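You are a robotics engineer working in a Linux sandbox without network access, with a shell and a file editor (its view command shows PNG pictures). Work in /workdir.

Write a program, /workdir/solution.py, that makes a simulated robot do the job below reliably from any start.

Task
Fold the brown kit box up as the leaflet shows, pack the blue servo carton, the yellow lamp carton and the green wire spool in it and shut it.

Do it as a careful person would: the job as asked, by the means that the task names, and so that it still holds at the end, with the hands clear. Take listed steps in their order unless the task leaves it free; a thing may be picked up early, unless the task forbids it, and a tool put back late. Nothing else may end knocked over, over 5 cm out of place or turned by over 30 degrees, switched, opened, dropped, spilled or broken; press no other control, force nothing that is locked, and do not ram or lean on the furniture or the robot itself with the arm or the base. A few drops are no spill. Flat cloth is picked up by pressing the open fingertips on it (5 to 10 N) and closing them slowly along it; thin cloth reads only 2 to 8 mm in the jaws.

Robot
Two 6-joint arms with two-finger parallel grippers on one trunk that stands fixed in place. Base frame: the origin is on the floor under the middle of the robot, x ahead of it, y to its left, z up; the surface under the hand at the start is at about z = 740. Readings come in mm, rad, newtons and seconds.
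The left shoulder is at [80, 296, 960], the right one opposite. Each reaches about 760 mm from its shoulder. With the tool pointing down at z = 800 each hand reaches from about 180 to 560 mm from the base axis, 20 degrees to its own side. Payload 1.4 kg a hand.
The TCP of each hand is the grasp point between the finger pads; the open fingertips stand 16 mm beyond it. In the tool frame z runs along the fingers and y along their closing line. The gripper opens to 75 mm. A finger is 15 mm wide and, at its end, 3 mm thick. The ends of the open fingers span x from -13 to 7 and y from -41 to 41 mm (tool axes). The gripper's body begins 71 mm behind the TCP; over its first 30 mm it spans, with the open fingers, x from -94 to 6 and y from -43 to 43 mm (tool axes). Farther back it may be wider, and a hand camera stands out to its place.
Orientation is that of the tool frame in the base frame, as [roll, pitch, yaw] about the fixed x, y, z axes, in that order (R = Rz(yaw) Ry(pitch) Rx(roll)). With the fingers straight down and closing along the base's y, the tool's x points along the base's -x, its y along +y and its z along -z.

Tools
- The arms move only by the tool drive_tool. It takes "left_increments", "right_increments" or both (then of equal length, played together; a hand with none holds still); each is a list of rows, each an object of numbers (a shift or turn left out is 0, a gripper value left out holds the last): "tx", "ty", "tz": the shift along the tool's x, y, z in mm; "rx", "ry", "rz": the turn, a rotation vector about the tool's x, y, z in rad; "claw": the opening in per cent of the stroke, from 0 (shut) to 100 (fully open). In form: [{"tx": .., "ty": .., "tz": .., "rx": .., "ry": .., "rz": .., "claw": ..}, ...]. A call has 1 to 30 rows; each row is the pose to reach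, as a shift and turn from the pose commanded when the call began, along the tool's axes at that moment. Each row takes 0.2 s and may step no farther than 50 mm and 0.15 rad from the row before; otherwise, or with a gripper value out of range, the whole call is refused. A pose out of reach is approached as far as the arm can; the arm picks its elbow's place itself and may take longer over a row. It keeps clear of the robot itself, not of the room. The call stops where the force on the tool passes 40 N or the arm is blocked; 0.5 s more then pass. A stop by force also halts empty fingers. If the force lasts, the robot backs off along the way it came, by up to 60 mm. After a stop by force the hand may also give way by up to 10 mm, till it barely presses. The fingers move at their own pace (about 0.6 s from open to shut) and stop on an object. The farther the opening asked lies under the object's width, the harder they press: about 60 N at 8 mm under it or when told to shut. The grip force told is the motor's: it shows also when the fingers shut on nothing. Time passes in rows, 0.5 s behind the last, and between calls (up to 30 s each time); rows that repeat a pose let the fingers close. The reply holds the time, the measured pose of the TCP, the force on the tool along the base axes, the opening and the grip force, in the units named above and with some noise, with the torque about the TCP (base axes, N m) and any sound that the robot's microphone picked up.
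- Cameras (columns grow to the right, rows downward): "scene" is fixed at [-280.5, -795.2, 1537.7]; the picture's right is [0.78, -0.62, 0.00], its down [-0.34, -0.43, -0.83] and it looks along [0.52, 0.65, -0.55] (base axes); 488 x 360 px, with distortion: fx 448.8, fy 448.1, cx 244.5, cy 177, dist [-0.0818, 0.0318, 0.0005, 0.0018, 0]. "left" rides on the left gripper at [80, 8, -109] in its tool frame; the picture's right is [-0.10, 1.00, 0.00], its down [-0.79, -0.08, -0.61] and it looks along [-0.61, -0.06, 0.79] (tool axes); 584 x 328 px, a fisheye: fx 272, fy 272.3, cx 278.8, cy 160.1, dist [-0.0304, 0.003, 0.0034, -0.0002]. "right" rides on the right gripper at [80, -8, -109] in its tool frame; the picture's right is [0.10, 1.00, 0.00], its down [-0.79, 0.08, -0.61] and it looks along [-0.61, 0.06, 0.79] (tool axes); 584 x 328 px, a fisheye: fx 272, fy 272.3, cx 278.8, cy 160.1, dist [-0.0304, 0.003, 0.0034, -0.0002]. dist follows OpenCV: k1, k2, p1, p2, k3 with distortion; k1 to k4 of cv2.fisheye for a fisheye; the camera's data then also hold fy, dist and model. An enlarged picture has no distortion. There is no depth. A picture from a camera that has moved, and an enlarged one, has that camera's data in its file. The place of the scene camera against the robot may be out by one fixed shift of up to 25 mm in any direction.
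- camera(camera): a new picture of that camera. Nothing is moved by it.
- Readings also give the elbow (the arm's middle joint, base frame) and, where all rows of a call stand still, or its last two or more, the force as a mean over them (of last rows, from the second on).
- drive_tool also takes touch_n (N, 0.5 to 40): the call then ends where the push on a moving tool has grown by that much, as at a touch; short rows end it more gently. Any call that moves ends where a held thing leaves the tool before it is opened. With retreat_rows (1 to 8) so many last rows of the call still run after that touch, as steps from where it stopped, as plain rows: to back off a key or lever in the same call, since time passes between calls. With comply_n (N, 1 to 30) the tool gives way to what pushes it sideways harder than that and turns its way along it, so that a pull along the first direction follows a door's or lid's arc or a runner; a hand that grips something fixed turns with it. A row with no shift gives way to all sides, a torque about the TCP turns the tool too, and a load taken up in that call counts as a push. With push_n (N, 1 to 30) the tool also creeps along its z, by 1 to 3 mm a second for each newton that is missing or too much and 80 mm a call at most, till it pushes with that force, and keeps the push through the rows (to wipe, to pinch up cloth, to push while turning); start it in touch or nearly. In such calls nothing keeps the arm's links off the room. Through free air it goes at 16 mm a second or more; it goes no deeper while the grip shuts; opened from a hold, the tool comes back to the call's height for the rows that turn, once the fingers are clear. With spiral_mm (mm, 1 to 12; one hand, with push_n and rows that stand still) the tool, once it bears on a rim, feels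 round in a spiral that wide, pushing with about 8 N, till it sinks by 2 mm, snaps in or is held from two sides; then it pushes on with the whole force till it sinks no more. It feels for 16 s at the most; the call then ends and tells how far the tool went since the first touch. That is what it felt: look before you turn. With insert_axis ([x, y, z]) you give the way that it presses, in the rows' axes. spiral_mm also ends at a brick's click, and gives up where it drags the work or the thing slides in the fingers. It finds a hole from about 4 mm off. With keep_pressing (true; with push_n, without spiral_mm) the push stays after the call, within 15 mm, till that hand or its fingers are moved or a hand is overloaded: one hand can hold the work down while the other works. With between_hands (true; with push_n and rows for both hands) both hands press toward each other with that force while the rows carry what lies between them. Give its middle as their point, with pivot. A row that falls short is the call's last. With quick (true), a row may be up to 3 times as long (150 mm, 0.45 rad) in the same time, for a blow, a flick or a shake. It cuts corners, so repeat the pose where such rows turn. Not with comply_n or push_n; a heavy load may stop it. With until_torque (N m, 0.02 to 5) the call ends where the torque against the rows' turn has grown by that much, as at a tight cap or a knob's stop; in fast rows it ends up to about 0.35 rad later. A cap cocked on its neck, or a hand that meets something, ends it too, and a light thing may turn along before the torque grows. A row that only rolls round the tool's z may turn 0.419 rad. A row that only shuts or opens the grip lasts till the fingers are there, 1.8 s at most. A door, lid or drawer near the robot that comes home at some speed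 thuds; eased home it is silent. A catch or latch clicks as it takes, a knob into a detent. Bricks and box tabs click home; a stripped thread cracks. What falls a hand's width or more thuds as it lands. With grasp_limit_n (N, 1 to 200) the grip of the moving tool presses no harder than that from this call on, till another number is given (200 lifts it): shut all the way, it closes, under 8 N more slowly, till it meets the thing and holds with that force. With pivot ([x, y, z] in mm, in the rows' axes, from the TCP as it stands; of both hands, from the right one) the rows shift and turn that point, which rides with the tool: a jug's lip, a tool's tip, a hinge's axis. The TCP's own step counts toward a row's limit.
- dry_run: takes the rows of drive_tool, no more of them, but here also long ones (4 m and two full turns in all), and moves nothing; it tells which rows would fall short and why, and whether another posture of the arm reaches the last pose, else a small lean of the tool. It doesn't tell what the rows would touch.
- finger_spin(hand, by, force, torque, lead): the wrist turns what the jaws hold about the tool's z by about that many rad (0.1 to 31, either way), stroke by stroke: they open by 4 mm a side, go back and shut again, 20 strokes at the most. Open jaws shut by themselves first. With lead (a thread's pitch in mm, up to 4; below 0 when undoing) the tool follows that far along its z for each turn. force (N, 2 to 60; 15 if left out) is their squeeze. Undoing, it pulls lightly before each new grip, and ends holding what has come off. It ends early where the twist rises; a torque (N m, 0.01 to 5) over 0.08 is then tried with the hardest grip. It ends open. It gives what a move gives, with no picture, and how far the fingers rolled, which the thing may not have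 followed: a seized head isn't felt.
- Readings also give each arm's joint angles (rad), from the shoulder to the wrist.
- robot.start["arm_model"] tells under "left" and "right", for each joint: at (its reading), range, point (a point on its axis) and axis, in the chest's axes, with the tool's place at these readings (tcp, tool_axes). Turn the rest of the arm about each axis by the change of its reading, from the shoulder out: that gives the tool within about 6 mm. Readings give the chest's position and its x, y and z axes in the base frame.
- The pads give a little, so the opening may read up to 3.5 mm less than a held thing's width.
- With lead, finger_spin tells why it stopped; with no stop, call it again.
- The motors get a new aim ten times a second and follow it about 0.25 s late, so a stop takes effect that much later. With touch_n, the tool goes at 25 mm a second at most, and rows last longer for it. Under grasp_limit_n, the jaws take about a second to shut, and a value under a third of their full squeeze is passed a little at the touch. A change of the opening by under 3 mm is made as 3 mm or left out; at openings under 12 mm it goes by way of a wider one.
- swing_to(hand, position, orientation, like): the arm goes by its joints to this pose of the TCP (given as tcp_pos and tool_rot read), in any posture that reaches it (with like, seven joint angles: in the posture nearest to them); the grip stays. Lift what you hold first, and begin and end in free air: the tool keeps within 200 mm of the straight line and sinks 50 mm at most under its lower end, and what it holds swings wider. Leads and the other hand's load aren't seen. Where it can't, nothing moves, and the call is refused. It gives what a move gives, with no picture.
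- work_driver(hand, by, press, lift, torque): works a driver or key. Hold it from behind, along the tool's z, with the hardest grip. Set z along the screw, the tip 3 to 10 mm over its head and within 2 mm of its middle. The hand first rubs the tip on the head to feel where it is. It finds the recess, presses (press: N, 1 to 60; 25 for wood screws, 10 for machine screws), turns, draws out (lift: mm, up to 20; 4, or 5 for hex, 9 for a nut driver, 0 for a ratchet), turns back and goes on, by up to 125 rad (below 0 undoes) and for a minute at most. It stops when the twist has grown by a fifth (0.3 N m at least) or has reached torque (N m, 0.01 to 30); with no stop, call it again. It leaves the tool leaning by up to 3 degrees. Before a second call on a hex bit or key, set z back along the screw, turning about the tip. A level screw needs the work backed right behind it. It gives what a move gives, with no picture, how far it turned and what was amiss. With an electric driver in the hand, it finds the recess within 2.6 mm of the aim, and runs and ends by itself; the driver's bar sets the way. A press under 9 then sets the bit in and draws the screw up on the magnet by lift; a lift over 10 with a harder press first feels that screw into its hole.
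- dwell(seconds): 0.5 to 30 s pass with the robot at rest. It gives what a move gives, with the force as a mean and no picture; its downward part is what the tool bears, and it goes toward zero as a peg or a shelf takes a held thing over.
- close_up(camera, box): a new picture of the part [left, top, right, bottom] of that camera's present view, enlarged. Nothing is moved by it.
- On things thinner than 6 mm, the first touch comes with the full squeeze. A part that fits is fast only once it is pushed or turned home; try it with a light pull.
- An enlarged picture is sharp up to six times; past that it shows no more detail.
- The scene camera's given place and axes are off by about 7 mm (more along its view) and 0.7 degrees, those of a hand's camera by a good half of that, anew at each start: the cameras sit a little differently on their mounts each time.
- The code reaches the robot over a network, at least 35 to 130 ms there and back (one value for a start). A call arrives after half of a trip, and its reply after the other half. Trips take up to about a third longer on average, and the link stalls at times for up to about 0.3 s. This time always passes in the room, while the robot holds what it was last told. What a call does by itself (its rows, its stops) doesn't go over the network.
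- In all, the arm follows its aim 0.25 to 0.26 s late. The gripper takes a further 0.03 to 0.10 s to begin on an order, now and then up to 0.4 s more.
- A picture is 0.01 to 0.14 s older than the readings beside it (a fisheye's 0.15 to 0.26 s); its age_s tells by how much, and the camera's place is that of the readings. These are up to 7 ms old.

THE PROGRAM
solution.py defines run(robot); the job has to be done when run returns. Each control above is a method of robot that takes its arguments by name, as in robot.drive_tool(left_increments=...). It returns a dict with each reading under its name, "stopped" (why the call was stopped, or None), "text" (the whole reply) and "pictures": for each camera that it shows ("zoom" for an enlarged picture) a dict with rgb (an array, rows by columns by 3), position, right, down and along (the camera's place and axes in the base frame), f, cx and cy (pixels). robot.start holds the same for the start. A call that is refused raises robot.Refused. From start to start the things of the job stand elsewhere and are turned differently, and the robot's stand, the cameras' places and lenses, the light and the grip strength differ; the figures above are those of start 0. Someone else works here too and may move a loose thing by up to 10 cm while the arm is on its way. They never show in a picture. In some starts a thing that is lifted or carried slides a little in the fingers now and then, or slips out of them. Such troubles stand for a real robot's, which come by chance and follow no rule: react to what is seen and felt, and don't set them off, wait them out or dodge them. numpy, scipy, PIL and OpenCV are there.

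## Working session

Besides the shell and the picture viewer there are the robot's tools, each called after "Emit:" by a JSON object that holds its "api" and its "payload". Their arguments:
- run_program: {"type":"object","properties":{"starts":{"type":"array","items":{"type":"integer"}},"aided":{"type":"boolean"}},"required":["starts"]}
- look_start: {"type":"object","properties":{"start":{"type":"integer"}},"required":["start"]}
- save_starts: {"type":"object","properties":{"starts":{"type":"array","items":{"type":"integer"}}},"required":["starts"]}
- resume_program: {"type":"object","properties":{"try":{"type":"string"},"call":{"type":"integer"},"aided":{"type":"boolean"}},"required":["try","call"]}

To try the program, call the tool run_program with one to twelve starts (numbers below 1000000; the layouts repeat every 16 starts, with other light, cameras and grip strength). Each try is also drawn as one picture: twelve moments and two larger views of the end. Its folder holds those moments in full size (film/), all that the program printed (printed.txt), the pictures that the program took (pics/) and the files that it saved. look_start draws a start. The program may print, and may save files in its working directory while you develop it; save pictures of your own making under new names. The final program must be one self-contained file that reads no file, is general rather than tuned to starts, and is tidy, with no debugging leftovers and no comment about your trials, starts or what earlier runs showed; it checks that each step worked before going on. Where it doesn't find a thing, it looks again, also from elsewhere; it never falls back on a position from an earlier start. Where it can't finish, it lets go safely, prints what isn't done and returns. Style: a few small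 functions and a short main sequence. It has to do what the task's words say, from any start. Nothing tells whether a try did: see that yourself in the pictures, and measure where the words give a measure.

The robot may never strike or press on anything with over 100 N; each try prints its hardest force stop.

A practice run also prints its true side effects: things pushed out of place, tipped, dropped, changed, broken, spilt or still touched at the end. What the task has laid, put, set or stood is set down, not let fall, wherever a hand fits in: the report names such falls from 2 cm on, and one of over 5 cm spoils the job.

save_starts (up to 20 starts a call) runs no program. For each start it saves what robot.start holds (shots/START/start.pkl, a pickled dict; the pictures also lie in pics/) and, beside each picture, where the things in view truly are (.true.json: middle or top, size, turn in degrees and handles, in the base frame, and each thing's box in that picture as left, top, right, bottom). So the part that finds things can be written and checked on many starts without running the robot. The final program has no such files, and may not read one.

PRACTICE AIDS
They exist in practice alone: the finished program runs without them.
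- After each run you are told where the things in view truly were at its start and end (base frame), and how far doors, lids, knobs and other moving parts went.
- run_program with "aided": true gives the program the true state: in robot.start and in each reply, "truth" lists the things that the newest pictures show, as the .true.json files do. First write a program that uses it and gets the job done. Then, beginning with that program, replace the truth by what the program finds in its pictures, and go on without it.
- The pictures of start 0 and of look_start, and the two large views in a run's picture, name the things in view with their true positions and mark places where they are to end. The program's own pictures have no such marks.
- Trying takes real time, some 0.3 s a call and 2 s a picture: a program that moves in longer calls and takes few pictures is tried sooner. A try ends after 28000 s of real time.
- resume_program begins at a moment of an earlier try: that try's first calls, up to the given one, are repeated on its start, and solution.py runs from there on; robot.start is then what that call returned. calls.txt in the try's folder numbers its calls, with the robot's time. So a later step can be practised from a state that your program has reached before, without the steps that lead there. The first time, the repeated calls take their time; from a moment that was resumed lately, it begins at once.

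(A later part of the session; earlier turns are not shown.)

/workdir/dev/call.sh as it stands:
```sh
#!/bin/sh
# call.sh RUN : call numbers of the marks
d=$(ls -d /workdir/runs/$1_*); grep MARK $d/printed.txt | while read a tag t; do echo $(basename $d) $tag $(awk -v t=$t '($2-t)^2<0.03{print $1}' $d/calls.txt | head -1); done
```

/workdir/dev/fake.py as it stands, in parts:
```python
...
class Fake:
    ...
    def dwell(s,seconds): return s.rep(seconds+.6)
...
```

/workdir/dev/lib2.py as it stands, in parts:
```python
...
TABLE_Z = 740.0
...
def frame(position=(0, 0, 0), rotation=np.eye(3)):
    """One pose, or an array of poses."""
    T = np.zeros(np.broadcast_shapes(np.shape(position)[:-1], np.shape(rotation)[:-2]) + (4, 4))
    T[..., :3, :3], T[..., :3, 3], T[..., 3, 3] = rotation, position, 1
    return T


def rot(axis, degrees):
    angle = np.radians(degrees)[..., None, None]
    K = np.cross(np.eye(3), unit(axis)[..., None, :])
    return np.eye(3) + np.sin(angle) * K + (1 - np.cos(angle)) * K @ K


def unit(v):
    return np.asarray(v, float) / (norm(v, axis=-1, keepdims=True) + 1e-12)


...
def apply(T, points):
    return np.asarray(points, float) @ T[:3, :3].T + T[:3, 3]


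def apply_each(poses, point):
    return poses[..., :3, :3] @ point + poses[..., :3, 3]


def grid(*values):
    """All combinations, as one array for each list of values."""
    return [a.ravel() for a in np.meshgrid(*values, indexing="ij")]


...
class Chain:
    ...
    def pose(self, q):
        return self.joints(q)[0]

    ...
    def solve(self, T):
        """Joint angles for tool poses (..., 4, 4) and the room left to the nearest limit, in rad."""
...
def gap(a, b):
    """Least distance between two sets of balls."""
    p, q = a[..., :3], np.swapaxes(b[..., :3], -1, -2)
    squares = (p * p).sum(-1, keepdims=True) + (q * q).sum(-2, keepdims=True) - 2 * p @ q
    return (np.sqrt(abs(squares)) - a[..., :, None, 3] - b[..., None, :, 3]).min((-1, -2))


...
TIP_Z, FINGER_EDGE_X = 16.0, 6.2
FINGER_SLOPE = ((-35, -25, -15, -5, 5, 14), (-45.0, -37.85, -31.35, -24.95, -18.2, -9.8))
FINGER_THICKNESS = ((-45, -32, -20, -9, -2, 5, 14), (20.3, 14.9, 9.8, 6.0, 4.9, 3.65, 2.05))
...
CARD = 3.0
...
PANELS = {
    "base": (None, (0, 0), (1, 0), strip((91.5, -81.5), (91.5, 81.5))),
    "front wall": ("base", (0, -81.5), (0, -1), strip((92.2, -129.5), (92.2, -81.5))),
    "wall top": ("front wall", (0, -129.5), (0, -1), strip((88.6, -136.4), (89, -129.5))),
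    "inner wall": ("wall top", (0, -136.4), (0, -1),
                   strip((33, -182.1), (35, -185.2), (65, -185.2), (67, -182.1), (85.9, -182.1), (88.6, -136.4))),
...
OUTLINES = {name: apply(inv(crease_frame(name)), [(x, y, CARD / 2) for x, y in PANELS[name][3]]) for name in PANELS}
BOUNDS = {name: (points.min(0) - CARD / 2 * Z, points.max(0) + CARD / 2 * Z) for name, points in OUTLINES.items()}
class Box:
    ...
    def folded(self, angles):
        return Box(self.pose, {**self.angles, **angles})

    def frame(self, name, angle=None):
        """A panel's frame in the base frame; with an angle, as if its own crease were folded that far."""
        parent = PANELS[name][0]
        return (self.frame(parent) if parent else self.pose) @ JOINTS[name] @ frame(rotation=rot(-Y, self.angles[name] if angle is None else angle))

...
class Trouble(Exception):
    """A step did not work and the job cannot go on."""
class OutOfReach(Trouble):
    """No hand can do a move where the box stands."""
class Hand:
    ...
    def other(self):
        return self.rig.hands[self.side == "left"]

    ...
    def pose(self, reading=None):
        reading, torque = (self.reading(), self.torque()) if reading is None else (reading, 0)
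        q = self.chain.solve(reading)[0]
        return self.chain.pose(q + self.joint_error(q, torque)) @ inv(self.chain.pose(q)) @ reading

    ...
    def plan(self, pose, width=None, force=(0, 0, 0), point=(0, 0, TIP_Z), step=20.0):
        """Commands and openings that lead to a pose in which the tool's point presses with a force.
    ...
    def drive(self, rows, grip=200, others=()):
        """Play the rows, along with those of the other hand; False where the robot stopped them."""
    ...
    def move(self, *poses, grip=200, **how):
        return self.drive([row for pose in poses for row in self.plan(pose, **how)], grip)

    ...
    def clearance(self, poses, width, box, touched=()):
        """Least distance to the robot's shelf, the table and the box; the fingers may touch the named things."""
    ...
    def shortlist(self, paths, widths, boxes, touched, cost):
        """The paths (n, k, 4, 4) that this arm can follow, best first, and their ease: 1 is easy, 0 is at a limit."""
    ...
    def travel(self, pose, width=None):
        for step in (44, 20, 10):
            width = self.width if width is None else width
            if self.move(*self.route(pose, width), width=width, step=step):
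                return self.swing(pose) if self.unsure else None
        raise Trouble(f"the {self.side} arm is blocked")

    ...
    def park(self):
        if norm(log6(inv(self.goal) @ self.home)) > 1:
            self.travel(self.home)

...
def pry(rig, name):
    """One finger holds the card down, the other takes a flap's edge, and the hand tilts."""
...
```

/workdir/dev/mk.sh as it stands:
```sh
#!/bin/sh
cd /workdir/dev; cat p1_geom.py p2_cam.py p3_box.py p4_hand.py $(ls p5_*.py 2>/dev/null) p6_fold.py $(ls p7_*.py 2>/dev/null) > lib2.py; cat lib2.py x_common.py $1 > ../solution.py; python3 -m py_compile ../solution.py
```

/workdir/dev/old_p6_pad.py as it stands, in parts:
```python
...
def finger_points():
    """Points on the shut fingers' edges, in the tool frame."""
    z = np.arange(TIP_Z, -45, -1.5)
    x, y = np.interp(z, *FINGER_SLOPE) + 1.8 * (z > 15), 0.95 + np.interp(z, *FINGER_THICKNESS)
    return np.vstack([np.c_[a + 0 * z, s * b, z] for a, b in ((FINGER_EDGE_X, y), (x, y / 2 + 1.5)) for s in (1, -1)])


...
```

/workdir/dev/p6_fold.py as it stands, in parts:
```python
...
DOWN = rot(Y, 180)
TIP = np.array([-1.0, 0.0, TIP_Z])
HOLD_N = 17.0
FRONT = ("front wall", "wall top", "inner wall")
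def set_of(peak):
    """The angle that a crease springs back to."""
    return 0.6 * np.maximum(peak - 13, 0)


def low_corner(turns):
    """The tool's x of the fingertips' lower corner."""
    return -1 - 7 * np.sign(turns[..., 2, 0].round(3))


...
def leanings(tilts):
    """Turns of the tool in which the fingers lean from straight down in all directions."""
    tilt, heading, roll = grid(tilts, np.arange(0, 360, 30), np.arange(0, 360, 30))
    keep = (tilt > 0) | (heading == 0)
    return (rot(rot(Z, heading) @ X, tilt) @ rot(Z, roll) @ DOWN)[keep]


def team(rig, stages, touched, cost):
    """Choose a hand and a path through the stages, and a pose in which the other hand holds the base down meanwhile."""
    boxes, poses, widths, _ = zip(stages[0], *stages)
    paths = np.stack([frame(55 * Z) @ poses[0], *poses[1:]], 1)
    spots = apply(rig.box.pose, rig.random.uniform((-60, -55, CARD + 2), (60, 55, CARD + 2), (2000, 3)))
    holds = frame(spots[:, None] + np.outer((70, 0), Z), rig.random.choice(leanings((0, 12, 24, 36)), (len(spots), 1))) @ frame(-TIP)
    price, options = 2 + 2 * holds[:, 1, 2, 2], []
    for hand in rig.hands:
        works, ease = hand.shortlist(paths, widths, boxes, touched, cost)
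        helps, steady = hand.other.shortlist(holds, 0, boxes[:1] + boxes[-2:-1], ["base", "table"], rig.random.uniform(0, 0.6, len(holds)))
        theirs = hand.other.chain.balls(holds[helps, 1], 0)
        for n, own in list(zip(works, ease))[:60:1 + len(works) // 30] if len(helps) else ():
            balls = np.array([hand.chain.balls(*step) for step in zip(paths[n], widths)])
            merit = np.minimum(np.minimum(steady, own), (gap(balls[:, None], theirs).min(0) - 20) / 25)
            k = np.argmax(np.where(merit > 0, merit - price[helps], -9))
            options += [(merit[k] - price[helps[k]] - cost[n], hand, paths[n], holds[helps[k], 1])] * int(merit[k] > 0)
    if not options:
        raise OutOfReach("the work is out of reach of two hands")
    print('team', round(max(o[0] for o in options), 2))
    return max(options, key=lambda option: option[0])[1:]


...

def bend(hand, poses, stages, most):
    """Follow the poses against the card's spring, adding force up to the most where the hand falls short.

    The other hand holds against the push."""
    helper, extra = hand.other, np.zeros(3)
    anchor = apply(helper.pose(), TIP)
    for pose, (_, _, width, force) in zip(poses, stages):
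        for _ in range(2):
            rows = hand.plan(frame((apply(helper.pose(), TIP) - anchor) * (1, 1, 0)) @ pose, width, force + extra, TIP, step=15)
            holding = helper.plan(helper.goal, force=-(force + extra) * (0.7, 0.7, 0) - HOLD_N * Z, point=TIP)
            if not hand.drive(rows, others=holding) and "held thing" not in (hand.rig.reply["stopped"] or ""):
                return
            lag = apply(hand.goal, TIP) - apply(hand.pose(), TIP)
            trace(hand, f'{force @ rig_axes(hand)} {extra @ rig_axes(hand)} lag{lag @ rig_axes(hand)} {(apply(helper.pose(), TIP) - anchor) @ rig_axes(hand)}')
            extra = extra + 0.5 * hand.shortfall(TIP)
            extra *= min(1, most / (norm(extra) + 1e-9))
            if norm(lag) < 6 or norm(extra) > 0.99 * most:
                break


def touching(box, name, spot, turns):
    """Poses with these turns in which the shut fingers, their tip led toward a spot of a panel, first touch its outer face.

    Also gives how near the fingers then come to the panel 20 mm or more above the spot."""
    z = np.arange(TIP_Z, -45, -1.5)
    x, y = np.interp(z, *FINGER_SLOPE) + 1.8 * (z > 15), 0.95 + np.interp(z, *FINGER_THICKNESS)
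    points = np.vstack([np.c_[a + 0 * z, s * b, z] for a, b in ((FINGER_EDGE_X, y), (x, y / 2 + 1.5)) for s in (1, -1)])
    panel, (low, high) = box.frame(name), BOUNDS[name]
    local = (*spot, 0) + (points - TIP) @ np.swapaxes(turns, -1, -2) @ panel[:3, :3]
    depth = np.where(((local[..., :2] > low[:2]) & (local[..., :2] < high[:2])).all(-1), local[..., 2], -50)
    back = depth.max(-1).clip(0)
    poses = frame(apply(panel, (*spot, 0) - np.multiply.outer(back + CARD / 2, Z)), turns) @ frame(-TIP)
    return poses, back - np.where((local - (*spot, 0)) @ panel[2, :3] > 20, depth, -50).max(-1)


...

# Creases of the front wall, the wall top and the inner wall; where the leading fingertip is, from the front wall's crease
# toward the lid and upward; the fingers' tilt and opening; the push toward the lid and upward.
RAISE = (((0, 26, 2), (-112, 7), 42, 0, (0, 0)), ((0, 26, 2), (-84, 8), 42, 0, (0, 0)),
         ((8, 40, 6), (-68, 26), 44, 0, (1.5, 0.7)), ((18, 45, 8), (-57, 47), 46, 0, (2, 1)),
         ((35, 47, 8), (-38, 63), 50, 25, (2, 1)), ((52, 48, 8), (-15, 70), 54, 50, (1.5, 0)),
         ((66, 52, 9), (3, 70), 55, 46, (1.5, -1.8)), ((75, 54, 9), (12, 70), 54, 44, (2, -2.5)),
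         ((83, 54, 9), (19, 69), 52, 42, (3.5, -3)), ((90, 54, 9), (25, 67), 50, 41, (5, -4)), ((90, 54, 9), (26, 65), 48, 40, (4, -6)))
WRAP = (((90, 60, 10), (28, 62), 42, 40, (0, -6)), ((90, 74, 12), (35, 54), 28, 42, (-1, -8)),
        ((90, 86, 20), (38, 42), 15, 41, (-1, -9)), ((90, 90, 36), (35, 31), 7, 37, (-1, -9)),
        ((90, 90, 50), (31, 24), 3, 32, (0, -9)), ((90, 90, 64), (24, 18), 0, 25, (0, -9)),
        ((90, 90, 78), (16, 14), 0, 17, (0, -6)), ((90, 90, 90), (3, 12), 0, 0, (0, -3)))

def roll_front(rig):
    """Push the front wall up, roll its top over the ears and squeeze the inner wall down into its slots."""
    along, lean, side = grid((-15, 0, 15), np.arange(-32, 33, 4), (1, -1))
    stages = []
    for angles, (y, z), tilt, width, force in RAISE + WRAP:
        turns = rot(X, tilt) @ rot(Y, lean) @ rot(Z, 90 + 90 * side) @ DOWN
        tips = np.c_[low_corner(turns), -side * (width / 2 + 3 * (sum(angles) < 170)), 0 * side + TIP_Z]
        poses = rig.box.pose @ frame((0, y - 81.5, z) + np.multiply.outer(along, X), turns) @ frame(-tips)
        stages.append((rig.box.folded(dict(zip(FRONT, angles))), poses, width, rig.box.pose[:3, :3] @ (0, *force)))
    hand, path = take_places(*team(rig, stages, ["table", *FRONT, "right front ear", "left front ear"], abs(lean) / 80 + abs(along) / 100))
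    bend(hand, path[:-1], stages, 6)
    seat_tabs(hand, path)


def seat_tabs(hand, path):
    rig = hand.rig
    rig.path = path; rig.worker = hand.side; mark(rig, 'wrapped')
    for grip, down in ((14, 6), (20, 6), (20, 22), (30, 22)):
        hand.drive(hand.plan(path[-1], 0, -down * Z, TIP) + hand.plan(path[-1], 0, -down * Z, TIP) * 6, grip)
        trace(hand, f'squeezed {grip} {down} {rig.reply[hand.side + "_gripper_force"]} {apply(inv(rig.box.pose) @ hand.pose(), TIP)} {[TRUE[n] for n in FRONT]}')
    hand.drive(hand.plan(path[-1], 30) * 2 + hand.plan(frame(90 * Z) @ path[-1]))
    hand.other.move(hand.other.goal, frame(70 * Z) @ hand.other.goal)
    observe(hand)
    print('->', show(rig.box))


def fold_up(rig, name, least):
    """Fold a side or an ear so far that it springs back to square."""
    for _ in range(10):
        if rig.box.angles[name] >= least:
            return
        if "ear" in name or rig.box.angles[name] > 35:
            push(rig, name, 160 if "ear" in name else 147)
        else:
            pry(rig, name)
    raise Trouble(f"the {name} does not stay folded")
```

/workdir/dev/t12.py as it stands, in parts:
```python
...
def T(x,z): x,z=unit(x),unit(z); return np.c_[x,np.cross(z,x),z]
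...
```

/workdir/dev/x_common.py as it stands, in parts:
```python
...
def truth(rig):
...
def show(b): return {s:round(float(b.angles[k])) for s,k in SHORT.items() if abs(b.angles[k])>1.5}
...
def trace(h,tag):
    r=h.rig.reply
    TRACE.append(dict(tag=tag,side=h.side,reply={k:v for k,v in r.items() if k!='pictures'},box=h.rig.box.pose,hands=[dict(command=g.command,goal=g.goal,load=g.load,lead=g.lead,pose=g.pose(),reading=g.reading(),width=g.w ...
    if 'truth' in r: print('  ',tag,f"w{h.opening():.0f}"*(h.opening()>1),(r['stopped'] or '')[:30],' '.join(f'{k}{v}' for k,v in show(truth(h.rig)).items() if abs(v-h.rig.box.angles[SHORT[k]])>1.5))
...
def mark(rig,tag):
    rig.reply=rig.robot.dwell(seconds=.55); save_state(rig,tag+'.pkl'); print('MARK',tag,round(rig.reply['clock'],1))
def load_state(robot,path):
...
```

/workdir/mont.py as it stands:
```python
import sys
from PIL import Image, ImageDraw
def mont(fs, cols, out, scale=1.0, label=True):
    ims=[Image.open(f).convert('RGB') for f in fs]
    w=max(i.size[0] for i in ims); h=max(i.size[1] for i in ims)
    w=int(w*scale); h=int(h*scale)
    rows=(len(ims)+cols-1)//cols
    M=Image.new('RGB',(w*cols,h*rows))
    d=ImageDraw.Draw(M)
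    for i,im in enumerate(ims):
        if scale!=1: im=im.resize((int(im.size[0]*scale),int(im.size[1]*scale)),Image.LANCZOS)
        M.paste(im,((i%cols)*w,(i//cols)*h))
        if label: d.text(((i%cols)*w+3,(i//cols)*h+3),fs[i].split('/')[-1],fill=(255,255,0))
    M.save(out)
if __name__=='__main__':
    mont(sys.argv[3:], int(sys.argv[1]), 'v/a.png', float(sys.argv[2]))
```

Emit:
{"api": "resume_program", "payload": {"try": "049_start2", "call": 495, "aided": true}}

```text
start 2: the program crashed; ended at 910 s after 19 calls; force stops 0; side effects: none; picture: runs/050_start2/film.png
truly, at the start (base frame, mm): brown kit box middle [414.0, -106.0, 741.0], turned -162.0 degrees; blue servo carton middle [397.0, 198.0, 751.0], turned -97.0 degrees; brown kit box inside top [414.0, -108.0, 743.0], turned -162.0 degrees; yellow lamp carton middle [583.0, 174.0, 750.0], turned 151.0 degrees; green wire spool middle [484.0, 276.0, 751.0], turned 77.0 degrees; brown kit box right front ear middle [271.0, -38.0, 741.0], turned to -0.0 degrees (shut 90.0, open 0.0); brown kit box right side middle [303.0, -141.0, 741.0], turned to 0.0 degrees (shut 90.0, open 0.0); brown kit box front wall middle [382.0, -5.0, 741.0], turned to -0.0 degrees (shut 90.0, open 0.0); brown kit box wall top middle [374.0, 21.0, 741.0], turned to -0.0 degrees (shut 90.0, open 0.0); brown kit box inner wall middle [366.0, 47.0, 741.0], turned to 0.0 degrees (shut 90.0, open 0.0); brown kit box right back ear middle [335.0, -241.0, 741.0], turned to 0.0 degrees (shut 90.0, open 0.0); brown kit box back wall middle [446.0, -207.0, 741.0], turned to -0.0 degrees (shut 90.0, open 0.0); brown kit box left front ear middle [492.0, 31.0, 741.0], turned to -0.0 degrees (shut 90.0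, open 0.0); brown kit box left side middle [524.0, -71.0, 741.0], turned to 0.0 degrees (shut 90.0, open 0.0); brown kit box right lid wing middle [376.0, -338.0, 741.0], turned to 0.0 degrees (shut 90.0, open 0.0); brown kit box left back ear middle [556.0, -172.0, 741.0], turned to 0.0 degrees (shut 90.0, open 0.0)
truly, at the end (base frame, mm): brown kit box middle [421.0, -67.0, 741.0], turned 177.0 degrees; blue servo carton middle [397.0, 198.0, 751.0], turned -97.0 degrees; brown kit box inside top [421.0, -69.0, 743.0], turned 177.0 degrees; yellow lamp carton middle [583.0, 174.0, 750.0], turned 151.0 degrees; green wire spool middle [484.0, 276.0, 751.0], turned 77.0 degrees; brown kit box right lid wing middle [305.0, -271.0, 742.0], turned to 0.1 degrees (shut 90.0, open 0.0); brown kit box lid flap middle [405.0, -369.0, 742.0], turned to 0.0 degrees (shut 90.0, open 0.0); brown kit box lid middle [410.0, -273.0, 742.0], turned to -0.1 degrees (shut 90.0, open 0.0); brown kit box right back ear middle [352.0, -145.0, 766.0], turned to 83.1 degrees (shut 90.0, open 0.0); brown kit box back wall middle [415.0, -173.0, 742.0], turned to 0.1 degrees (shut 90.0, open 0.0); brown kit box left lid wing middle [515.0, -281.0, 742.0], turned to 0.1 degrees (shut 90.0, open 0.0); brown kit box left back ear middle [481.0, -151.0, 766.0], turned to 84.3 degrees (shut 90.0, open 0.0); brown kit box right side middle [329.0, -62.0, 766.0], turned to 89.1 degrees (shut 90.0, open 0.0)
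truly, parts that move: brown kit box right front ear turns from 90 (shut) to 0 (open) degrees: -0 at the start, -0 to 89.7 on the way, 89.6 at the end; brown kit box right side turns from 90 (shut) to 0 (open) degrees: 0 at the start, 0 to 89.1 on the way, 89.1 at the end; brown kit box front wall turns from 90 (shut) to 0 (open) degrees: -0 at the start, -0 to 90.1 on the way, 89.4 at the end; brown kit box wall top turns from 90 (shut) to 0 (open) degrees: -0 at the start, -0 to 88.1 on the way, 88.1 at the end; brown kit box inner wall turns from 90 (shut) to 0 (open) degrees: 0 at the start, 0 to 108.5 on the way, 91 at the end; brown kit box right back ear turns from 90 (shut) to 0 (open) degrees: 0 at the start, 0 to 83.2 on the way, 83.1 at the end; brown kit box back wall turns from 90 (shut) to 0 (open) degrees: -0 at the start, -0 to 0.1 on the way, 0.1 at the end; brown kit box left front ear turns from 90 (shut) to 0 (open) degrees: -0 at the start, -0 to -0 on the way, -0 at the end
free w30.0 F0 [89.5, 79.8, 99.2] tab y7.6 z2.0 [ -6.9 -79.4  94.7] None
{'fw': 90, 'wt': 80, 'iw': 99, 'rs': 89, 'rfe': 90, 'rbe': 83, 'ls': 89, 'lfe': 90, 'lbe': 84}
press 5 w0.0 F41 [89.5, 79.8, 99.2] tab y7.6 z2.0 [  0.3 -74.2  52. ] None
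press 10 w0.0 F41 [89.5, 80.0, 99.1] tab y7.6 z2.0 [ -0.2 -74.4  52.5] None
press 15 w0.0 F41 [89.5, 81.6, 97.4] tab y7.7 z1.8 [ -0.9 -73.7  52.5] None
press 20 w0.0 F41 [89.6, 88.1, 91.0] tab y7.7 z1.0 [ -0.7 -73.5  51.9] None
free w0.0 F41 [89.4, 88.1, 91.0] tab y7.7 z1.0 [  1.1 -75.3 106.6] None
{'fw': 89, 'wt': 88, 'iw': 91, 'rs': 89, 'rfe': 90, 'rbe': 83, 'ls': 89, 'lfe': 90, 'lbe': 84}
MARK end 909.8
Traceback (most recent call last):
  File "solution.py", line 848, in run
    try: main(Spy(robot))
         ~~~~^^^^^^^^^^^^
  File "solution.py", line 881, in main
    hand.park(); rig.reply=robot.camera(camera='scene'); st(hand,'parked');  print(show(truth(rig)))
                                                         ~~^^^^^^^^^^^^^^^
  File "solution.py", line 868, in st
    print(tag,'w%.1f F%.0f'%(hand.opening(),rig.reply[hand.side+'_gripper_force']),a,'tab y%.1f z%.1f'%(tab[1]+81.5,tab[2]),apply(inv(rig.box.pose) @ hand.pose(), TIP),rig.reply['stopped'])
                             ~~~~~~~~~~~~^^
  File "solution.py", line 383, in opening
    return self.rig.reply[self.side + "_gripper_width"]
           ~~~~~~~~~~~~~~^^^^^^^^^^^^^^^^^^^^^^^^^^^^^^
KeyError: 'left_gripper_width'
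```

View /workdir/runs/050_start2/film.png

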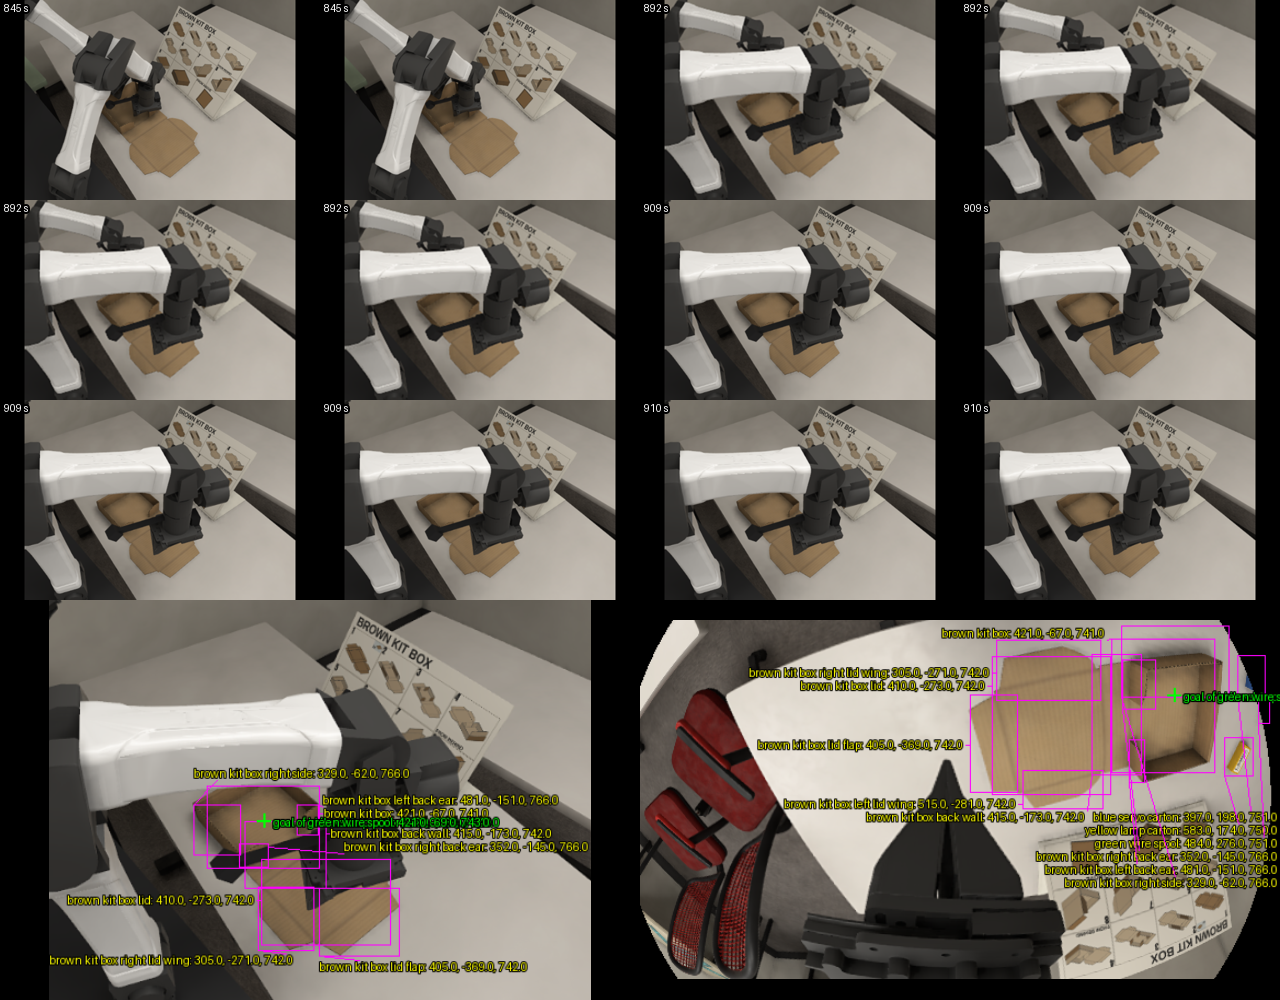

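```bash
cd /workdir/dev; ./call.sh 050; ls ../runs/050_start2/pics; python3 - <<'E'
import pickle
s=pickle.load(open('/workdir/shots/2/start.pkl','rb'))
print(s.keys())
import json,glob
for f in glob.glob('/workdir/shots/2/pics/*scene*true.json'):
    for t in json.load(open(f)): 
        if 'lid' in t['name'] or 'kit box' not in t['name'] or 'back wall' in t['name'] or 'inside' in t['name']: print(t)
E
```

```text
050_start2 end 514
559_left.json
559_left.png
571_left.json
571_left.png
573_scene.json
573_scene.png
dict_keys(['stopped', 'text', 'clock', 'left_tcp_pos', 'left_tool_rot', 'left_force', 'left_torque', 'left_gripper_width', 'left_gripper_force', 'left_joint angles', 'left_elbow', 'right_tcp_pos', 'right_tool_rot', 'right_force', 'right_torque', 'right_gripper_width', 'right_gripper_force', 'right_joint angles', 'right_elbow', 'chest position', 'chest axes', 'pictures', 'arm_model'])Traceback (most recent call last):
  File "<stdin>", line 7, in <module>
TypeError: string indices must be integers, not 'str'
```

```bash
cd /workdir; ls v pics runs/001*/pics runs/002*/pics 2>/dev/null | head -60; python3 - <<'E'
import json,glob
for f in glob.glob('/workdir/shots/2/pics/*scene*true.json'):
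    d=json.load(open(f)); print(d.keys())
    for t in d['things']: 
        if 'lid' in t['name'] or 'kit box' not in t['name'] or 'back wall' in t['name'] or 'inside' in t['name']: print(t)
E
```

```text
pics:

runs/002_start1/pics:
000_left.json
000_left.png
000_right.json
000_right.png
000_scene.json
000_scene.png
001_zoom.json
001_zoom.png
002_zoom.json
002_zoom.png
003_zoom.json
003_zoom.png
004_zoom.json
004_zoom.png
005_zoom.json
005_zoom.png
006_zoom.json
006_zoom.png

v:
003.png
016.png
017.png
021.png
026.png
030.png
a.png
all_left.png
all_right.png
all_scene.png
dict_keys(['time_s', 'things'])
{'name': 'blue servo carton', 'centre': [397.0, 198.0, 751.0], 'size': [60.0, 42.0, 22.0], 'yaw': -97.0, 'tilt': 0, 'foot_top_z': [740.0, 762.0], 'box': [102, 132, 115, 155]}
{'name': 'brown kit box inside', 'top': [414.0, -108.0, 743.0], 'size': [156.0, 126.0], 'yaw': -162.0}
{'name': 'yellow lamp carton', 'centre': [583.0, 174.0, 750.0], 'size': [70.0, 36.0, 20.0], 'yaw': 151.0, 'tilt': 0, 'foot_top_z': [740.0, 760.0], 'box': [165, 106, 193, 124]}
{'name': 'green wire spool', 'centre': [484.0, 276.0, 751.0], 'size': [46.0, 45.0, 22.0], 'yaw': 77.0, 'tilt': 0, 'foot_top_z': [740.0, 762.0]}
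{'name': 'brown kit box back wall', 'centre': [446.0, -207.0, 741.0], 'moves': 'turns', 'axis': [-0.95, -0.3, 0.0], 'pivot': [438.0, -184.0, 741.0], 'now': -0.0, 'shut_open': [90.0, 0.0], 'box': [206, 196, 268, 266]}
{'name': 'brown kit box right lid wing', 'centre': [376.0, -338.0, 741.0], 'handles': [[367.0, -352.0, 741.0]], 'moves': 'turns', 'axis': [-0.3, 0.95, 0.0], 'pivot': [393.0, -329.0, 741.0], 'now': 0.0, 'shut_open': [90.0, 0.0], 'box': [230, 264, 296, 309]}
```

```bash
cd /workdir; python3 mont.py 3 0.8 runs/002_start1/pics/00[1-6]_zoom.png; python3 -c "
from PIL import Image; print(Image.open('/workdir/v/a.png').size)"
```

```text
(1170, 576)
```

View /workdir/v/a.png

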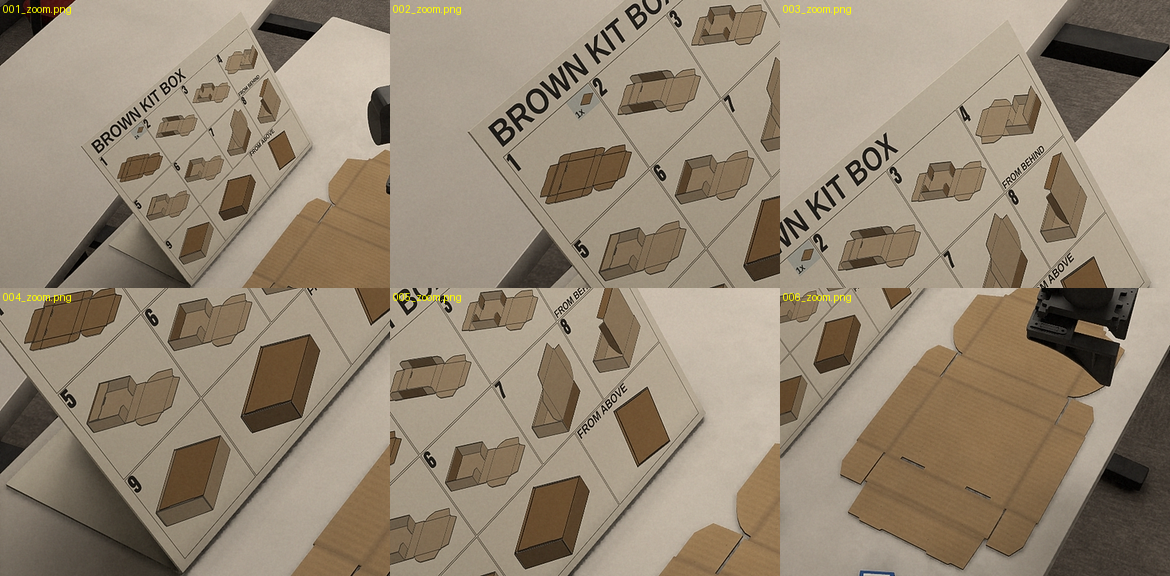

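```bash
cd /workdir/dev
cp p6_fold.py old_p6_048.py; python3 - <<'E'
s=open('p6_fold.py').read()
a=s.index('def team('); b=s.index('def bend(')
s=s[:a]+'''def team(rig, stages, touched, cost, spots=((-60, -55, CARD + 2), (60, 55, CARD + 2))):
    """Choose a hand and one of the paths through the stages, and a pose in which the other hand holds the box down meanwhile."""
    boxes, poses, widths, _ = zip(*stages)
    paths = np.stack(poses, 1)
    spots = apply(rig.box.pose, rig.random.uniform(*spots, (2000, 3)))
    holds = frame(spots[:, None] + np.outer((70, 0), Z), rig.random.choice(leanings((0, 12, 24, 36)), (len(spots), 1))) @ frame(-TIP)
    price, options = 2 + 2 * holds[:, 1, 2, 2], []
    for hand in rig.hands:
        works, ease = hand.shortlist(paths, widths, boxes, touched, cost)
        helps, steady = hand.other.shortlist(holds, 0, boxes[:1] + boxes[-2:-1], ["base", "table", *FRONT[:3 * (spots[0, 2] > TABLE_Z + 20)]],
                                             rig.random.uniform(0, 0.6, len(holds)))
        theirs = hand.other.chain.balls(holds[helps, 1], 0)
        for n, own in list(zip(works, ease))[:60:1 + len(works) // 30] if len(helps) else ():
            balls = np.array([hand.chain.balls(*step) for step in zip(paths[n], widths)])
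            merit = np.minimum(np.minimum(steady, own), (gap(balls[:, None], theirs).min(0) - 20) / 25)
            k = np.argmax(np.where(merit > 0, merit - price[helps], -9))
            options += [(merit[k] - price[helps[k]] - cost[n], hand, n, holds[helps[k], 1])] * int(merit[k] > 0)
    if not options:
        raise OutOfReach("the work is out of reach of two hands")
    print('team', round(max(o[0] for o in options), 2))
    return max(options, key=lambda option: option[0])[1:]


def take_places(rig, stages_for, *terms):
    """One hand holds the box down and the other goes to its first stage; gives that hand and its stages as the box now stands."""
    hand, n, hold = team(rig, stages_for(rig.box), *terms)
    helper, (_, first, width, _) = hand.other, stages_for(rig.box)[0]
    if gap(hand.chain.balls(hand.goal, hand.width), helper.chain.balls(frame(np.outer((0, 70), Z)) @ hold, 0)).min() < 40:
        hand.park()
    helper.travel(frame(70 * Z) @ hold, 0)
    helper.drive(helper.plan(frame(12 * Z) @ hold) + helper.plan(frame(-2 * Z) @ hold, step=8) + helper.plan(helper.goal, force=-HOLD_N * Z, point=TIP))
    print('hold', helper.side, apply(inv(rig.box.pose) @ helper.pose(), (6, 0, TIP_Z)), (inv(rig.box.pose) @ helper.pose())[:3, 2].round(2).tolist())
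    hand.travel(first[n], width)
    observe(hand)
    stages = [(box, poses[n], width, force) for box, poses, width, force in stages_for(rig.box)]
    hand.move(stages[0][1])
    print('work', hand.side, (inv(rig.box.pose) @ stages[1][1])[:3, [0, 2, 3]].T.round(2).tolist())
    return hand, stages[1:]


def leave(hand, *poses):
    """Take the working hand away by these poses, then the holding one, and look at the box."""
    helper = hand.other
    hand.drive([row for pose in poses for row in hand.plan(pose)], others=helper.plan(helper.goal, force=-HOLD_N * Z, point=TIP))
    helper.move(helper.goal, frame(70 * Z) @ helper.goal)
    observe(hand)
    print('->', show(hand.rig.box))


def from_above(stages):
    """The stages, led by two in which the hand comes down to the first."""
    box, poses, width, _ = stages[0]
    return [(box, frame(height * Z) @ poses, width, np.zeros(3)) for height in (55, 10)] + stages


'''+s[b:]
s=s.replace('''def bend(hand, poses, stages, most):
    """Follow the poses against''','''def bend(hand, stages, most):
    """Follow the stages against''').replace("for pose, (_, _, width, force) in zip(poses, stages):","for _, pose, width, force in stages:")
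a=s.index('def touching('); b=s.index('# Creases of the front wall')
s=s[:a]+'''def finger_points(opening):
    """Points on the fingers' outer edges, in the tool frame."""
    z = np.arange(TIP_Z, -45, -1.5)
    x, y = np.interp(z, *FINGER_SLOPE) + 1.8 * (z > 15), 0.95 + np.interp(z, *FINGER_THICKNESS)
    return np.vstack([np.c_[a + 0 * z, s * (b + opening / 2), z] for a, b in ((FINGER_EDGE_X, y), (x, y / 2 + 1.5)) for s in (1, -1)])


def touching(box, name, spot, turns):
    """Poses with these turns in which the shut fingers, their tip led toward a spot of a panel, first touch its outer face.

    Also gives how near the fingers then come to the panel 20 mm or more above the spot."""
    panel, (low, high) = box.frame(name), BOUNDS[name]
    local = (*spot, 0) + (finger_points(0) - TIP) @ np.swapaxes(turns, -1, -2) @ panel[:3, :3]
    depth = np.where(((local[..., :2] > low[:2]) & (local[..., :2] < high[:2])).all(-1), local[..., 2], -50)
    back = depth.max(-1).clip(0)
    poses = frame(apply(panel, (*spot, 0) - np.multiply.outer(back + CARD / 2, Z)), turns) @ frame(-TIP)
    return poses, back - np.where((local - (*spot, 0)) @ panel[2, :3] > 20, depth, -50).max(-1)


def push(rig, name, peak):
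    """Push a side or an ear round with the shut fingers, so far that it springs back to square."""
    ear, rest = "ear" in name, rig.box.angles[name]
    turns = rig.box.pose[:3, :3] @ leanings((0, 10, 20, 30))
    spot = (40, -9 * np.sign(rig.box.frame(name)[2, 1])) if ear else (38, 0)

    def stages_for(box):
        stages = []
        for angle in (rest - 20, *np.linspace(rest + 20, peak - 12, int((peak - rest) / 25)), peak):
            bent, strain = box.folded({name: angle}), np.clip(angle - max(rest, set_of(angle)), 0, None)
            spring = bent.frame(name)[:3, 2] * (0.03 * strain if ear else 0.11 * strain + 0.7 * max(angle - 136, 0))
            stages.append((box.folded({name: max(angle, rest)}), touching(bent, name, spot, turns)[0], 0, spring))
        return from_above(stages)

    cost = 2 * norm(turns[:, :, 2] - unit(rig.box.frame(name, 45)[:3, 2] * (1, 1, 0) - 1.8 * Z), axis=1)
    if ear:
        cost = cost / 2 + sum(4 - touching(rig.box.folded({name: angle}), name, spot, turns)[1].clip(0, 4) for angle in (0, 25)) / 3
    hand, stages = take_places(rig, stages_for, [name, PANELS[name][0]], cost)
    bend(hand, stages, 3)
    rig.reply = rig.robot.dwell(seconds=3 if ear else 6 if peak > 120 else 0.5)
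    trace(hand, 'held')
    back = [pose for box, pose, *_ in stages[1:] if box.angles[name] > 60][::-1]
    leave(hand, *back, frame(60 * Z) @ back[-1])


'''+s[b:]
a=s.index('def roll_front('); b=s.index('def fold_up(')
s=s[:a]+'''def roll_front(rig):
    """Push the front wall up, roll its top over the ears and squeeze the inner wall down; True if its tabs clicked."""
    along, lean, side = grid((-15, 0, 15), np.arange(-32, 33, 4), (1, -1))

    def stages_for(box):
        stages = []
        for angles, (y, z), tilt, width, force in RAISE + WRAP:
            turns = rot(X, tilt) @ rot(Y, lean) @ rot(Z, 90 + 90 * side) @ DOWN
            tips = np.c_[low_corner(turns), -side * (width / 2 + 3 * (sum(angles) < 170)), 0 * side + TIP_Z]
            poses = box.pose @ frame((0, y - 81.5, z) + np.multiply.outer(along, X), turns) @ frame(-tips)
            stages.append((box.folded(dict(zip(FRONT, angles))), poses, width, box.pose[:3, :3] @ (0, *force)))
        return from_above(stages)

    hand, stages = take_places(rig, stages_for, ["table", *FRONT, "right front ear", "left front ear"], abs(lean) / 80 + abs(along) / 100)
    bend(hand, stages[:-1], 6)
    end, heard = stages[-1][1], ""
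    for grip, down in ((45, 6), (18, 18), (13, 18), (10, 14), (8, 10)):
        rows = hand.plan(end, 0, -down * Z, TIP)
        hand.drive(rows + rows[-1:] * 6, grip)
        trace(hand, f'squeezed {grip}')
        heard += rig.reply["text"]
        if "click" in heard:
            break
    rows = hand.plan(end, 30)
    hand.drive(rows + rows[-1:] * 2)
    rig.box = stages[-1][0]
    leave(hand, frame(90 * Z) @ end)
    return "click" in heard


'''+s[b:]
open('p6_fold.py','w').write(s)
E
cat > p7_lid.py <<'E'


# ---------------------------------------------------------------- the lid

BACK = ("back wall", "lid", "lid flap")
WINGS = ("right lid wing", "left lid wing")


def raise_lid(rig):
    """Slip the shut fingers under the flap and push the lid and the back wall up."""
    along, tilt, lean, side = grid((-30, 0, 30), (38, 46, 54), np.arange(-40, 41, 5), (1, -1))
    turns = rot(X, -tilt) @ rot(Y, lean) @ rot(Z, 90 + 90 * side) @ DOWN
    tips = np.c_[low_corner(turns), 0 * side, 0 * side + TIP_Z]

    def stages_for(box):
        stages = []
        for wall, lid, spot, under, force in ((0, 0, 212, -10, 0), (0, 0, 184, -7.5, 0), (5, 3, 172, 2, 0.5), (14, 10, 160, 4, 0.7), (27, 18, 135, 4, 1),
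                                              (45, 22, 95, 4, 1.3), (65, 22, 55, 4, 2), (80, 20, 30, 4, 3), (90, 16, 16, 4, 5)):
            bent = box.folded({"back wall": wall, "lid": lid})
            tip = apply(inv(box.pose) @ bent.frame("lid"), (spot, 0, -under))
            poses = box.pose @ frame(tip + np.multiply.outer(along, X), turns) @ frame(-tips)
            stages.append((bent, poses, 0, force * bent.frame("lid")[:3, 2]))
        return from_above(stages)

    hand, stages = take_places(rig, stages_for, ["table", *BACK], abs(lean) / 80 + abs(along) / 150 + abs(tilt - 46) / 60, ((-50, -55, 5), (50, 0, 5)))
    bend(hand, stages, 3)
    rig.reply = rig.robot.dwell(seconds=2)
    trace(hand, 'held')
    rig.box = rig.box.folded({"back wall": 47, "lid": 3})
    away = apply(rig.box.pose, (0, 300, 60)) - apply(hand.goal, TIP)
    leave(hand, frame(away * (1, 1, 0)) @ hand.goal)


def twist(rig, name, peak):
    """Pinch a wing or the flap of the raised lid and turn it round its crease."""
    (low, high), random, parent = BOUNDS[name], rig.random, PANELS[name][0]
    tips, lean = random.uniform((12, low[1], 0), (high[0], high[1], 0), (6000, 3)), random.uniform(-90, 90, 6000)
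    grips = frame(tips, rot(Z, lean) @ rot(Y, -90) @ rot(Z, random.choice((90, 270), 6000))) @ frame(-TIP)
    outline = OUTLINES[name][:, :2].astype(np.float32)
    inside = np.array([[cv2.pointPolygonTest(outline, p[:2], True) for p in apply(grip, (TIP, TIP - 14 * Z, TIP - 42 * Z))] for grip in grips])
    grips = grips[(inside[:, 0] > 10) & (inside[:, 1] > 5) & (inside[:, 2] < 0)]
    fingers = apply_each((inv(rig.box.frame(parent)) @ rig.box.frame(name, peak) @ grips)[:, None], np.zeros(3)) + \
        finger_points(CARD) @ np.swapaxes((inv(rig.box.frame(parent)) @ rig.box.frame(name, peak) @ grips)[:, :3, :3], 1, 2)
    cramped = (CARD / 2 - np.where(fingers[..., 0] < BOUNDS[parent][1][0], fingers[..., 2], 50).min(1)).clip(-3, None)
    rest, last = rig.box.angles[name], set_of(peak)

    def stages_for(box):
        steps = [(rest, 55, 45), (rest, 0, 45), (rest, 0, 0), *((a, 0, 0) for a in np.linspace(rest, peak, 6)[1:]), (last, 0, 0), (last, 0, 30), (last, 60, 30)]
        return [(box.folded({name: angle}), box.frame(name, angle) @ grips @ frame(-back * Z), width, np.zeros(3)) for angle, back, width in steps]

    hand, stages = take_places(rig, stages_for, [*BACK, name], cramped / 4, ((-50, -55, 5), (50, 10, 5)))
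    rows = hand.plan(stages[0][1]) + hand.plan(stages[1][1], 15) + hand.plan(stages[1][1], 0)[-1:] * 3
    hand.drive(rows)
    trace(hand, f'pinched {apply(inv(truth(rig).frame(name)) @ inv(rig.shift) @ hand.pose(), TIP)}')
    bend(hand, stages[2:-3], 2)
    rig.reply = rig.robot.dwell(seconds=4)
    trace(hand, 'held')
    hand.move(*(pose for box, pose, *_ in stages[-4:1:-1] if box.angles[name] > last), stages[-3][1])
    rows = hand.plan(stages[-2][1], 30)
    hand.drive(rows + rows[-1:] * 2)
    rig.box = stages[-1][0]
    leave(hand, stages[-1][1])
E
cat fake.py; cat t12.py | head -30
```

```text
"""kinematic stand-in for the robot: catches coding errors, refusals and reach problems"""
import sys,pickle,importlib.util,numpy as np
from scipy.spatial.transform import Rotation
spec=importlib.util.spec_from_file_location('sol','/workdir/solution.py'); S=importlib.util.module_from_spec(spec); spec.loader.exec_module(S)
class Fake:
    class Refused(Exception): pass
    def __init__(s,i=2):
        s.start=pickle.load(open(f'/workdir/shots/{i}/start.pkl','rb')); s.r=dict(s.start); s.r['stopped']=None; s.r.pop('truth',None); s.t=0; s.calls=0
        s.T={h:S.frame(s.r[h+'_tcp_pos'],Rotation.from_euler('xyz',s.r[h+'_tool_rot']).as_matrix()) for h in('left','right')}
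    def rep(s,dt):
        s.t+=dt; s.calls+=1; s.r=dict(s.r,clock=s.t)
        for h,T in s.T.items(): s.r[h+'_tcp_pos']=T[:3,3].tolist(); s.r[h+'_tool_rot']=Rotation.from_matrix(T[:3,:3]).as_euler('xyz').tolist()
        return s.r
    def drive_tool(s,**k):
        for h in s.T:
            rows=k.get(h+'_increments')
            if rows:
                assert 1<=len(rows)<=30; last=np.eye(4); n=len(rows)
                for r in rows:
                    D=S.exp6(np.array([r[a] for a in('tx','ty','tz','rx','ry','rz')])); d=S.log6(np.linalg.inv(last)@D); last=D
                    assert np.linalg.norm(d[:3])<=50 and np.linalg.norm(d[3:])<=.15,d
                s.T[h]=s.T[h]@D; s.r[h+'_gripper_width']=r['claw']*.75
        return s.rep(.6+.2*n)
    def swing_to(s,hand,position,orientation): s.T[hand]=S.frame(position,Rotation.from_euler('xyz',orientation).as_matrix()); return s.rep(1.5)
    def dwell(s,seconds): return s.rep(seconds+.6)
    def camera(s,camera): return s.rep(.1)
from fake import *
globals().update({k:v for k,v in vars(S).items() if not k.startswith('__')})
def T(x,z): x,z=unit(x),unit(z); return np.c_[x,np.cross(z,x),z]
turns=np.array([T([0.45,-0.84,-0.3],[-0.3,0.17,-0.94]),T([-0.03,-0.95,-0.3],[-0.17,0.3,-0.94]),T([0.47,-0.81,-0.34],[-0.17,0.3,-0.94]),T([0.87,0.5,0],[-0.17,0.3,-0.94]),T([0.47,0.81,-0.34],[-0.17,-0.3,-0.94])*[[1],[-1],[1]]*[1,-1,1]])
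name='right front ear'
box=Box(frame((0,0,0)),{'right side':86})
print(box.frame(name),BOUNDS[name])
for a in (-10,0,10,25,45):
    b=box.folded({name:a}); P,m=touching(b,name,(36,-9*np.sign(b.frame(name)[2,1])),turns); print(a,m,apply(inv(b.frame(name)),apply_each(P,TIP))[:,2],apply_each(P,TIP)[0])
```

```bash
cd /workdir/dev; cat > x20.py <<'E'
def main(robot):
    rig=load_state(robot,'050_start2/end.pkl')
    while rig.box.angles['lid flap']<16: pry(rig,'lid flap')
    mark(rig,'flap_pried')
    raise_lid(rig); mark(rig,'raised')
    twist(rig,'left lid wing',155); mark(rig,'lwing')
    twist(rig,'right lid wing',155); mark(rig,'rwing')
    twist(rig,'lid flap',115); mark(rig,'flap')
E
./mk.sh x20.py; cat > t13.py <<'E'
from fake import *
import time
globals().update({k:v for k,v in vars(S).items() if not k.startswith('__')})
S.observe=lambda h:None; S.trace=lambda *a:None; S.truth=lambda rig: rig.box
def fresh(path='050_start2/end.pkl'):
    f=Fake(2); rig=S.load_state(f,path)
    for h in rig.hands: f.T[h.side]=h.command
    rig.reply=f.dwell(1); return rig
def attempt(tag,fn,*a):
    t=time.time(); print('==',tag)
    try: fn(*a)
    except S.Trouble as e: print('TROUBLE',e)
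    print('   cpu',round(time.time()-t,1))
if __name__=='__main__':
    rig=fresh(); attempt('pry',pry,rig,'lid flap'); rig.box=rig.box.folded({'lid flap':18}); attempt('raise',raise_lid,rig)
    for bw,lid in ((45,0),(50,20)):
        rig=fresh(); rig.box=rig.box.folded({'lid flap':18,'back wall':bw,'lid':lid})
        for n,p in (('left lid wing',155),('right lid wing',155),('lid flap',115)): attempt(n,twist,rig,n,p)
E
OMP_NUM_THREADS=1 python3 t13.py
```

```text
== pry
pry lid flap right along 0.0 lean 0 side 1 tilt 42 -> {'fw': 89, 'wt': 88, 'iw': 91, 'rs': 89, 'rfe': 90, 'rbe': 83, 'ls': 89, 'lfe': 90, 'lbe': 84}
   cpu 0.3
== raise
team 0.44
hold left [ 46.8 -93.2 -69.2] [0.08, -0.04, -1.0]
work right [[0.97, -0.21, -0.15], [-0.26, -0.78, -0.57], [-1.65, 355.76, 31.5]]
-> {'fw': 89, 'wt': 88, 'iw': 91, 'bw': 47, 'l': 3, 'lf': 18, 'rs': 89, 'rfe': 90, 'rbe': 83, 'ls': 89, 'lfe': 90, 'lbe': 84}
   cpu 3.0
== left lid wing
TROUBLE the work is out of reach of two hands
   cpu 0.5
== right lid wing
TROUBLE the work is out of reach of two hands
   cpu 0.4
== lid flap
team 0.87
hold left [104.5 -96.3 -61.5] [-0.13, 0.3, -0.95]
work right [[0.92, -0.17, -0.34], [-0.38, -0.42, -0.82], [-45.93, 235.85, 167.42]]
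-> {'fw': 89, 'wt': 88, 'iw': 91, 'bw': 45, 'lf': 61, 'rs': 89, 'rfe': 90, 'rbe': 83, 'ls': 89, 'lfe': 90, 'lbe': 84}
   cpu 4.3
== left lid wing
TROUBLE the work is out of reach of two hands
   cpu 0.5
== right lid wing
TROUBLE the work is out of reach of two hands
   cpu 0.5
== lid flap
TROUBLE the work is out of reach of two hands
   cpu 0.6
```

```bash
cd /workdir/dev; cat > t14.py <<'E'
from t13 import *
def diag(rig,stages,touched,cost,*a):
    boxes,poses,widths,_=zip(*stages); paths=np.stack(poses,1)
    for hand in rig.hands:
        q,room=hand.chain.solve(paths); ok=(room>0)&(q[...,2]<2.55)
        cl=np.stack([hand.clearance(paths[:,k],widths[k],boxes[k],touched) for k in range(len(boxes))],1)
        jump=abs(np.diff(q,axis=1)).max((1,2))<=2
        print(hand.side,len(paths),'ik',ok.sum(0),'all',(ok.all(1)&jump).sum(),'clear',(cl>0).sum(0),'all',(cl>0).all(1).sum())
        g=np.where(ok.all(1)&jump)[0]
        for n in g[np.argsort(-cl[g].min(1))][:4]:
            G=inv(boxes[1].frame(touched[-1]))@paths[n,1]
            print('   tip',apply(G,TIP)[:2],'z',G[:2,2].round(2).tolist(),'x',G[:2,0].round(2).tolist(),'cramp %.1f'%(cost[n]*4),'room %.2f'%room[n].min(),cl[n].round())
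    raise S.Trouble('diag')
if __name__=='__main__':
  S.team=diag
  for bw,lid,lf in ((45,0,0),(50,25,0)):
    rig=fresh(); rig.box=rig.box.folded({'lid flap':lf,'back wall':bw,'lid':lid})
    for n,p in (('left lid wing',155),('right lid wing',155)): attempt(n,twist,rig,n,p)
E
OMP_NUM_THREADS=1 python3 t14.py
```

```text
== left lid wing
left 1225 ik [  0   0   0   0   0 158 235 204  94  94 149] all 0 clear [559 502 381 567 610 559 548   0 571 631 828] all 0
right 1225 ik [  0   6   6  11 183 608 781 261 522 522 393] all 0 clear [399 291 194 578 589 567 548   0 573 618 803] all 0
TROUBLE diag
   cpu 2.8
== right lid wing
left 1194 ik [ 37  78  78 191 244 233 120   0 245 245 228] all 0 clear [ 59  70  38 180 610 576 575   0 577 640 807] all 0
right 1194 ik [100  43  43 123 435 570 350 121 613 613 535] all 0 clear [ 61  66  41 128 618 570 565   0 571 605 780] all 0
TROUBLE diag
   cpu 2.4
== left lid wing
left 1225 ik [  0   0   0   0   0 179 207 189 140 140 122] all 0 clear [594 539 417 463 501 416 447   0 423 467 658] all 0
right 1225 ik [  0   5   5   6  18 311 625 320 192 192  77] all 0 clear [401 285 188 134 240 402 413   0 404 445 644] all 0
TROUBLE diag
   cpu 2.9
== right lid wing
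left 1194 ik [224 234 234 246 264 261 203   0 262 262 252] all 0 clear [190 161 101 231 458 427 474   0 422 470 631] all 0
right 1194 ik [ 77  55  55 290 477 256 125  87 307 307 232] all 0 clear [137 153  95 215 499 384 402   0 393 431 628] all 0
TROUBLE diag
   cpu 2.4
```

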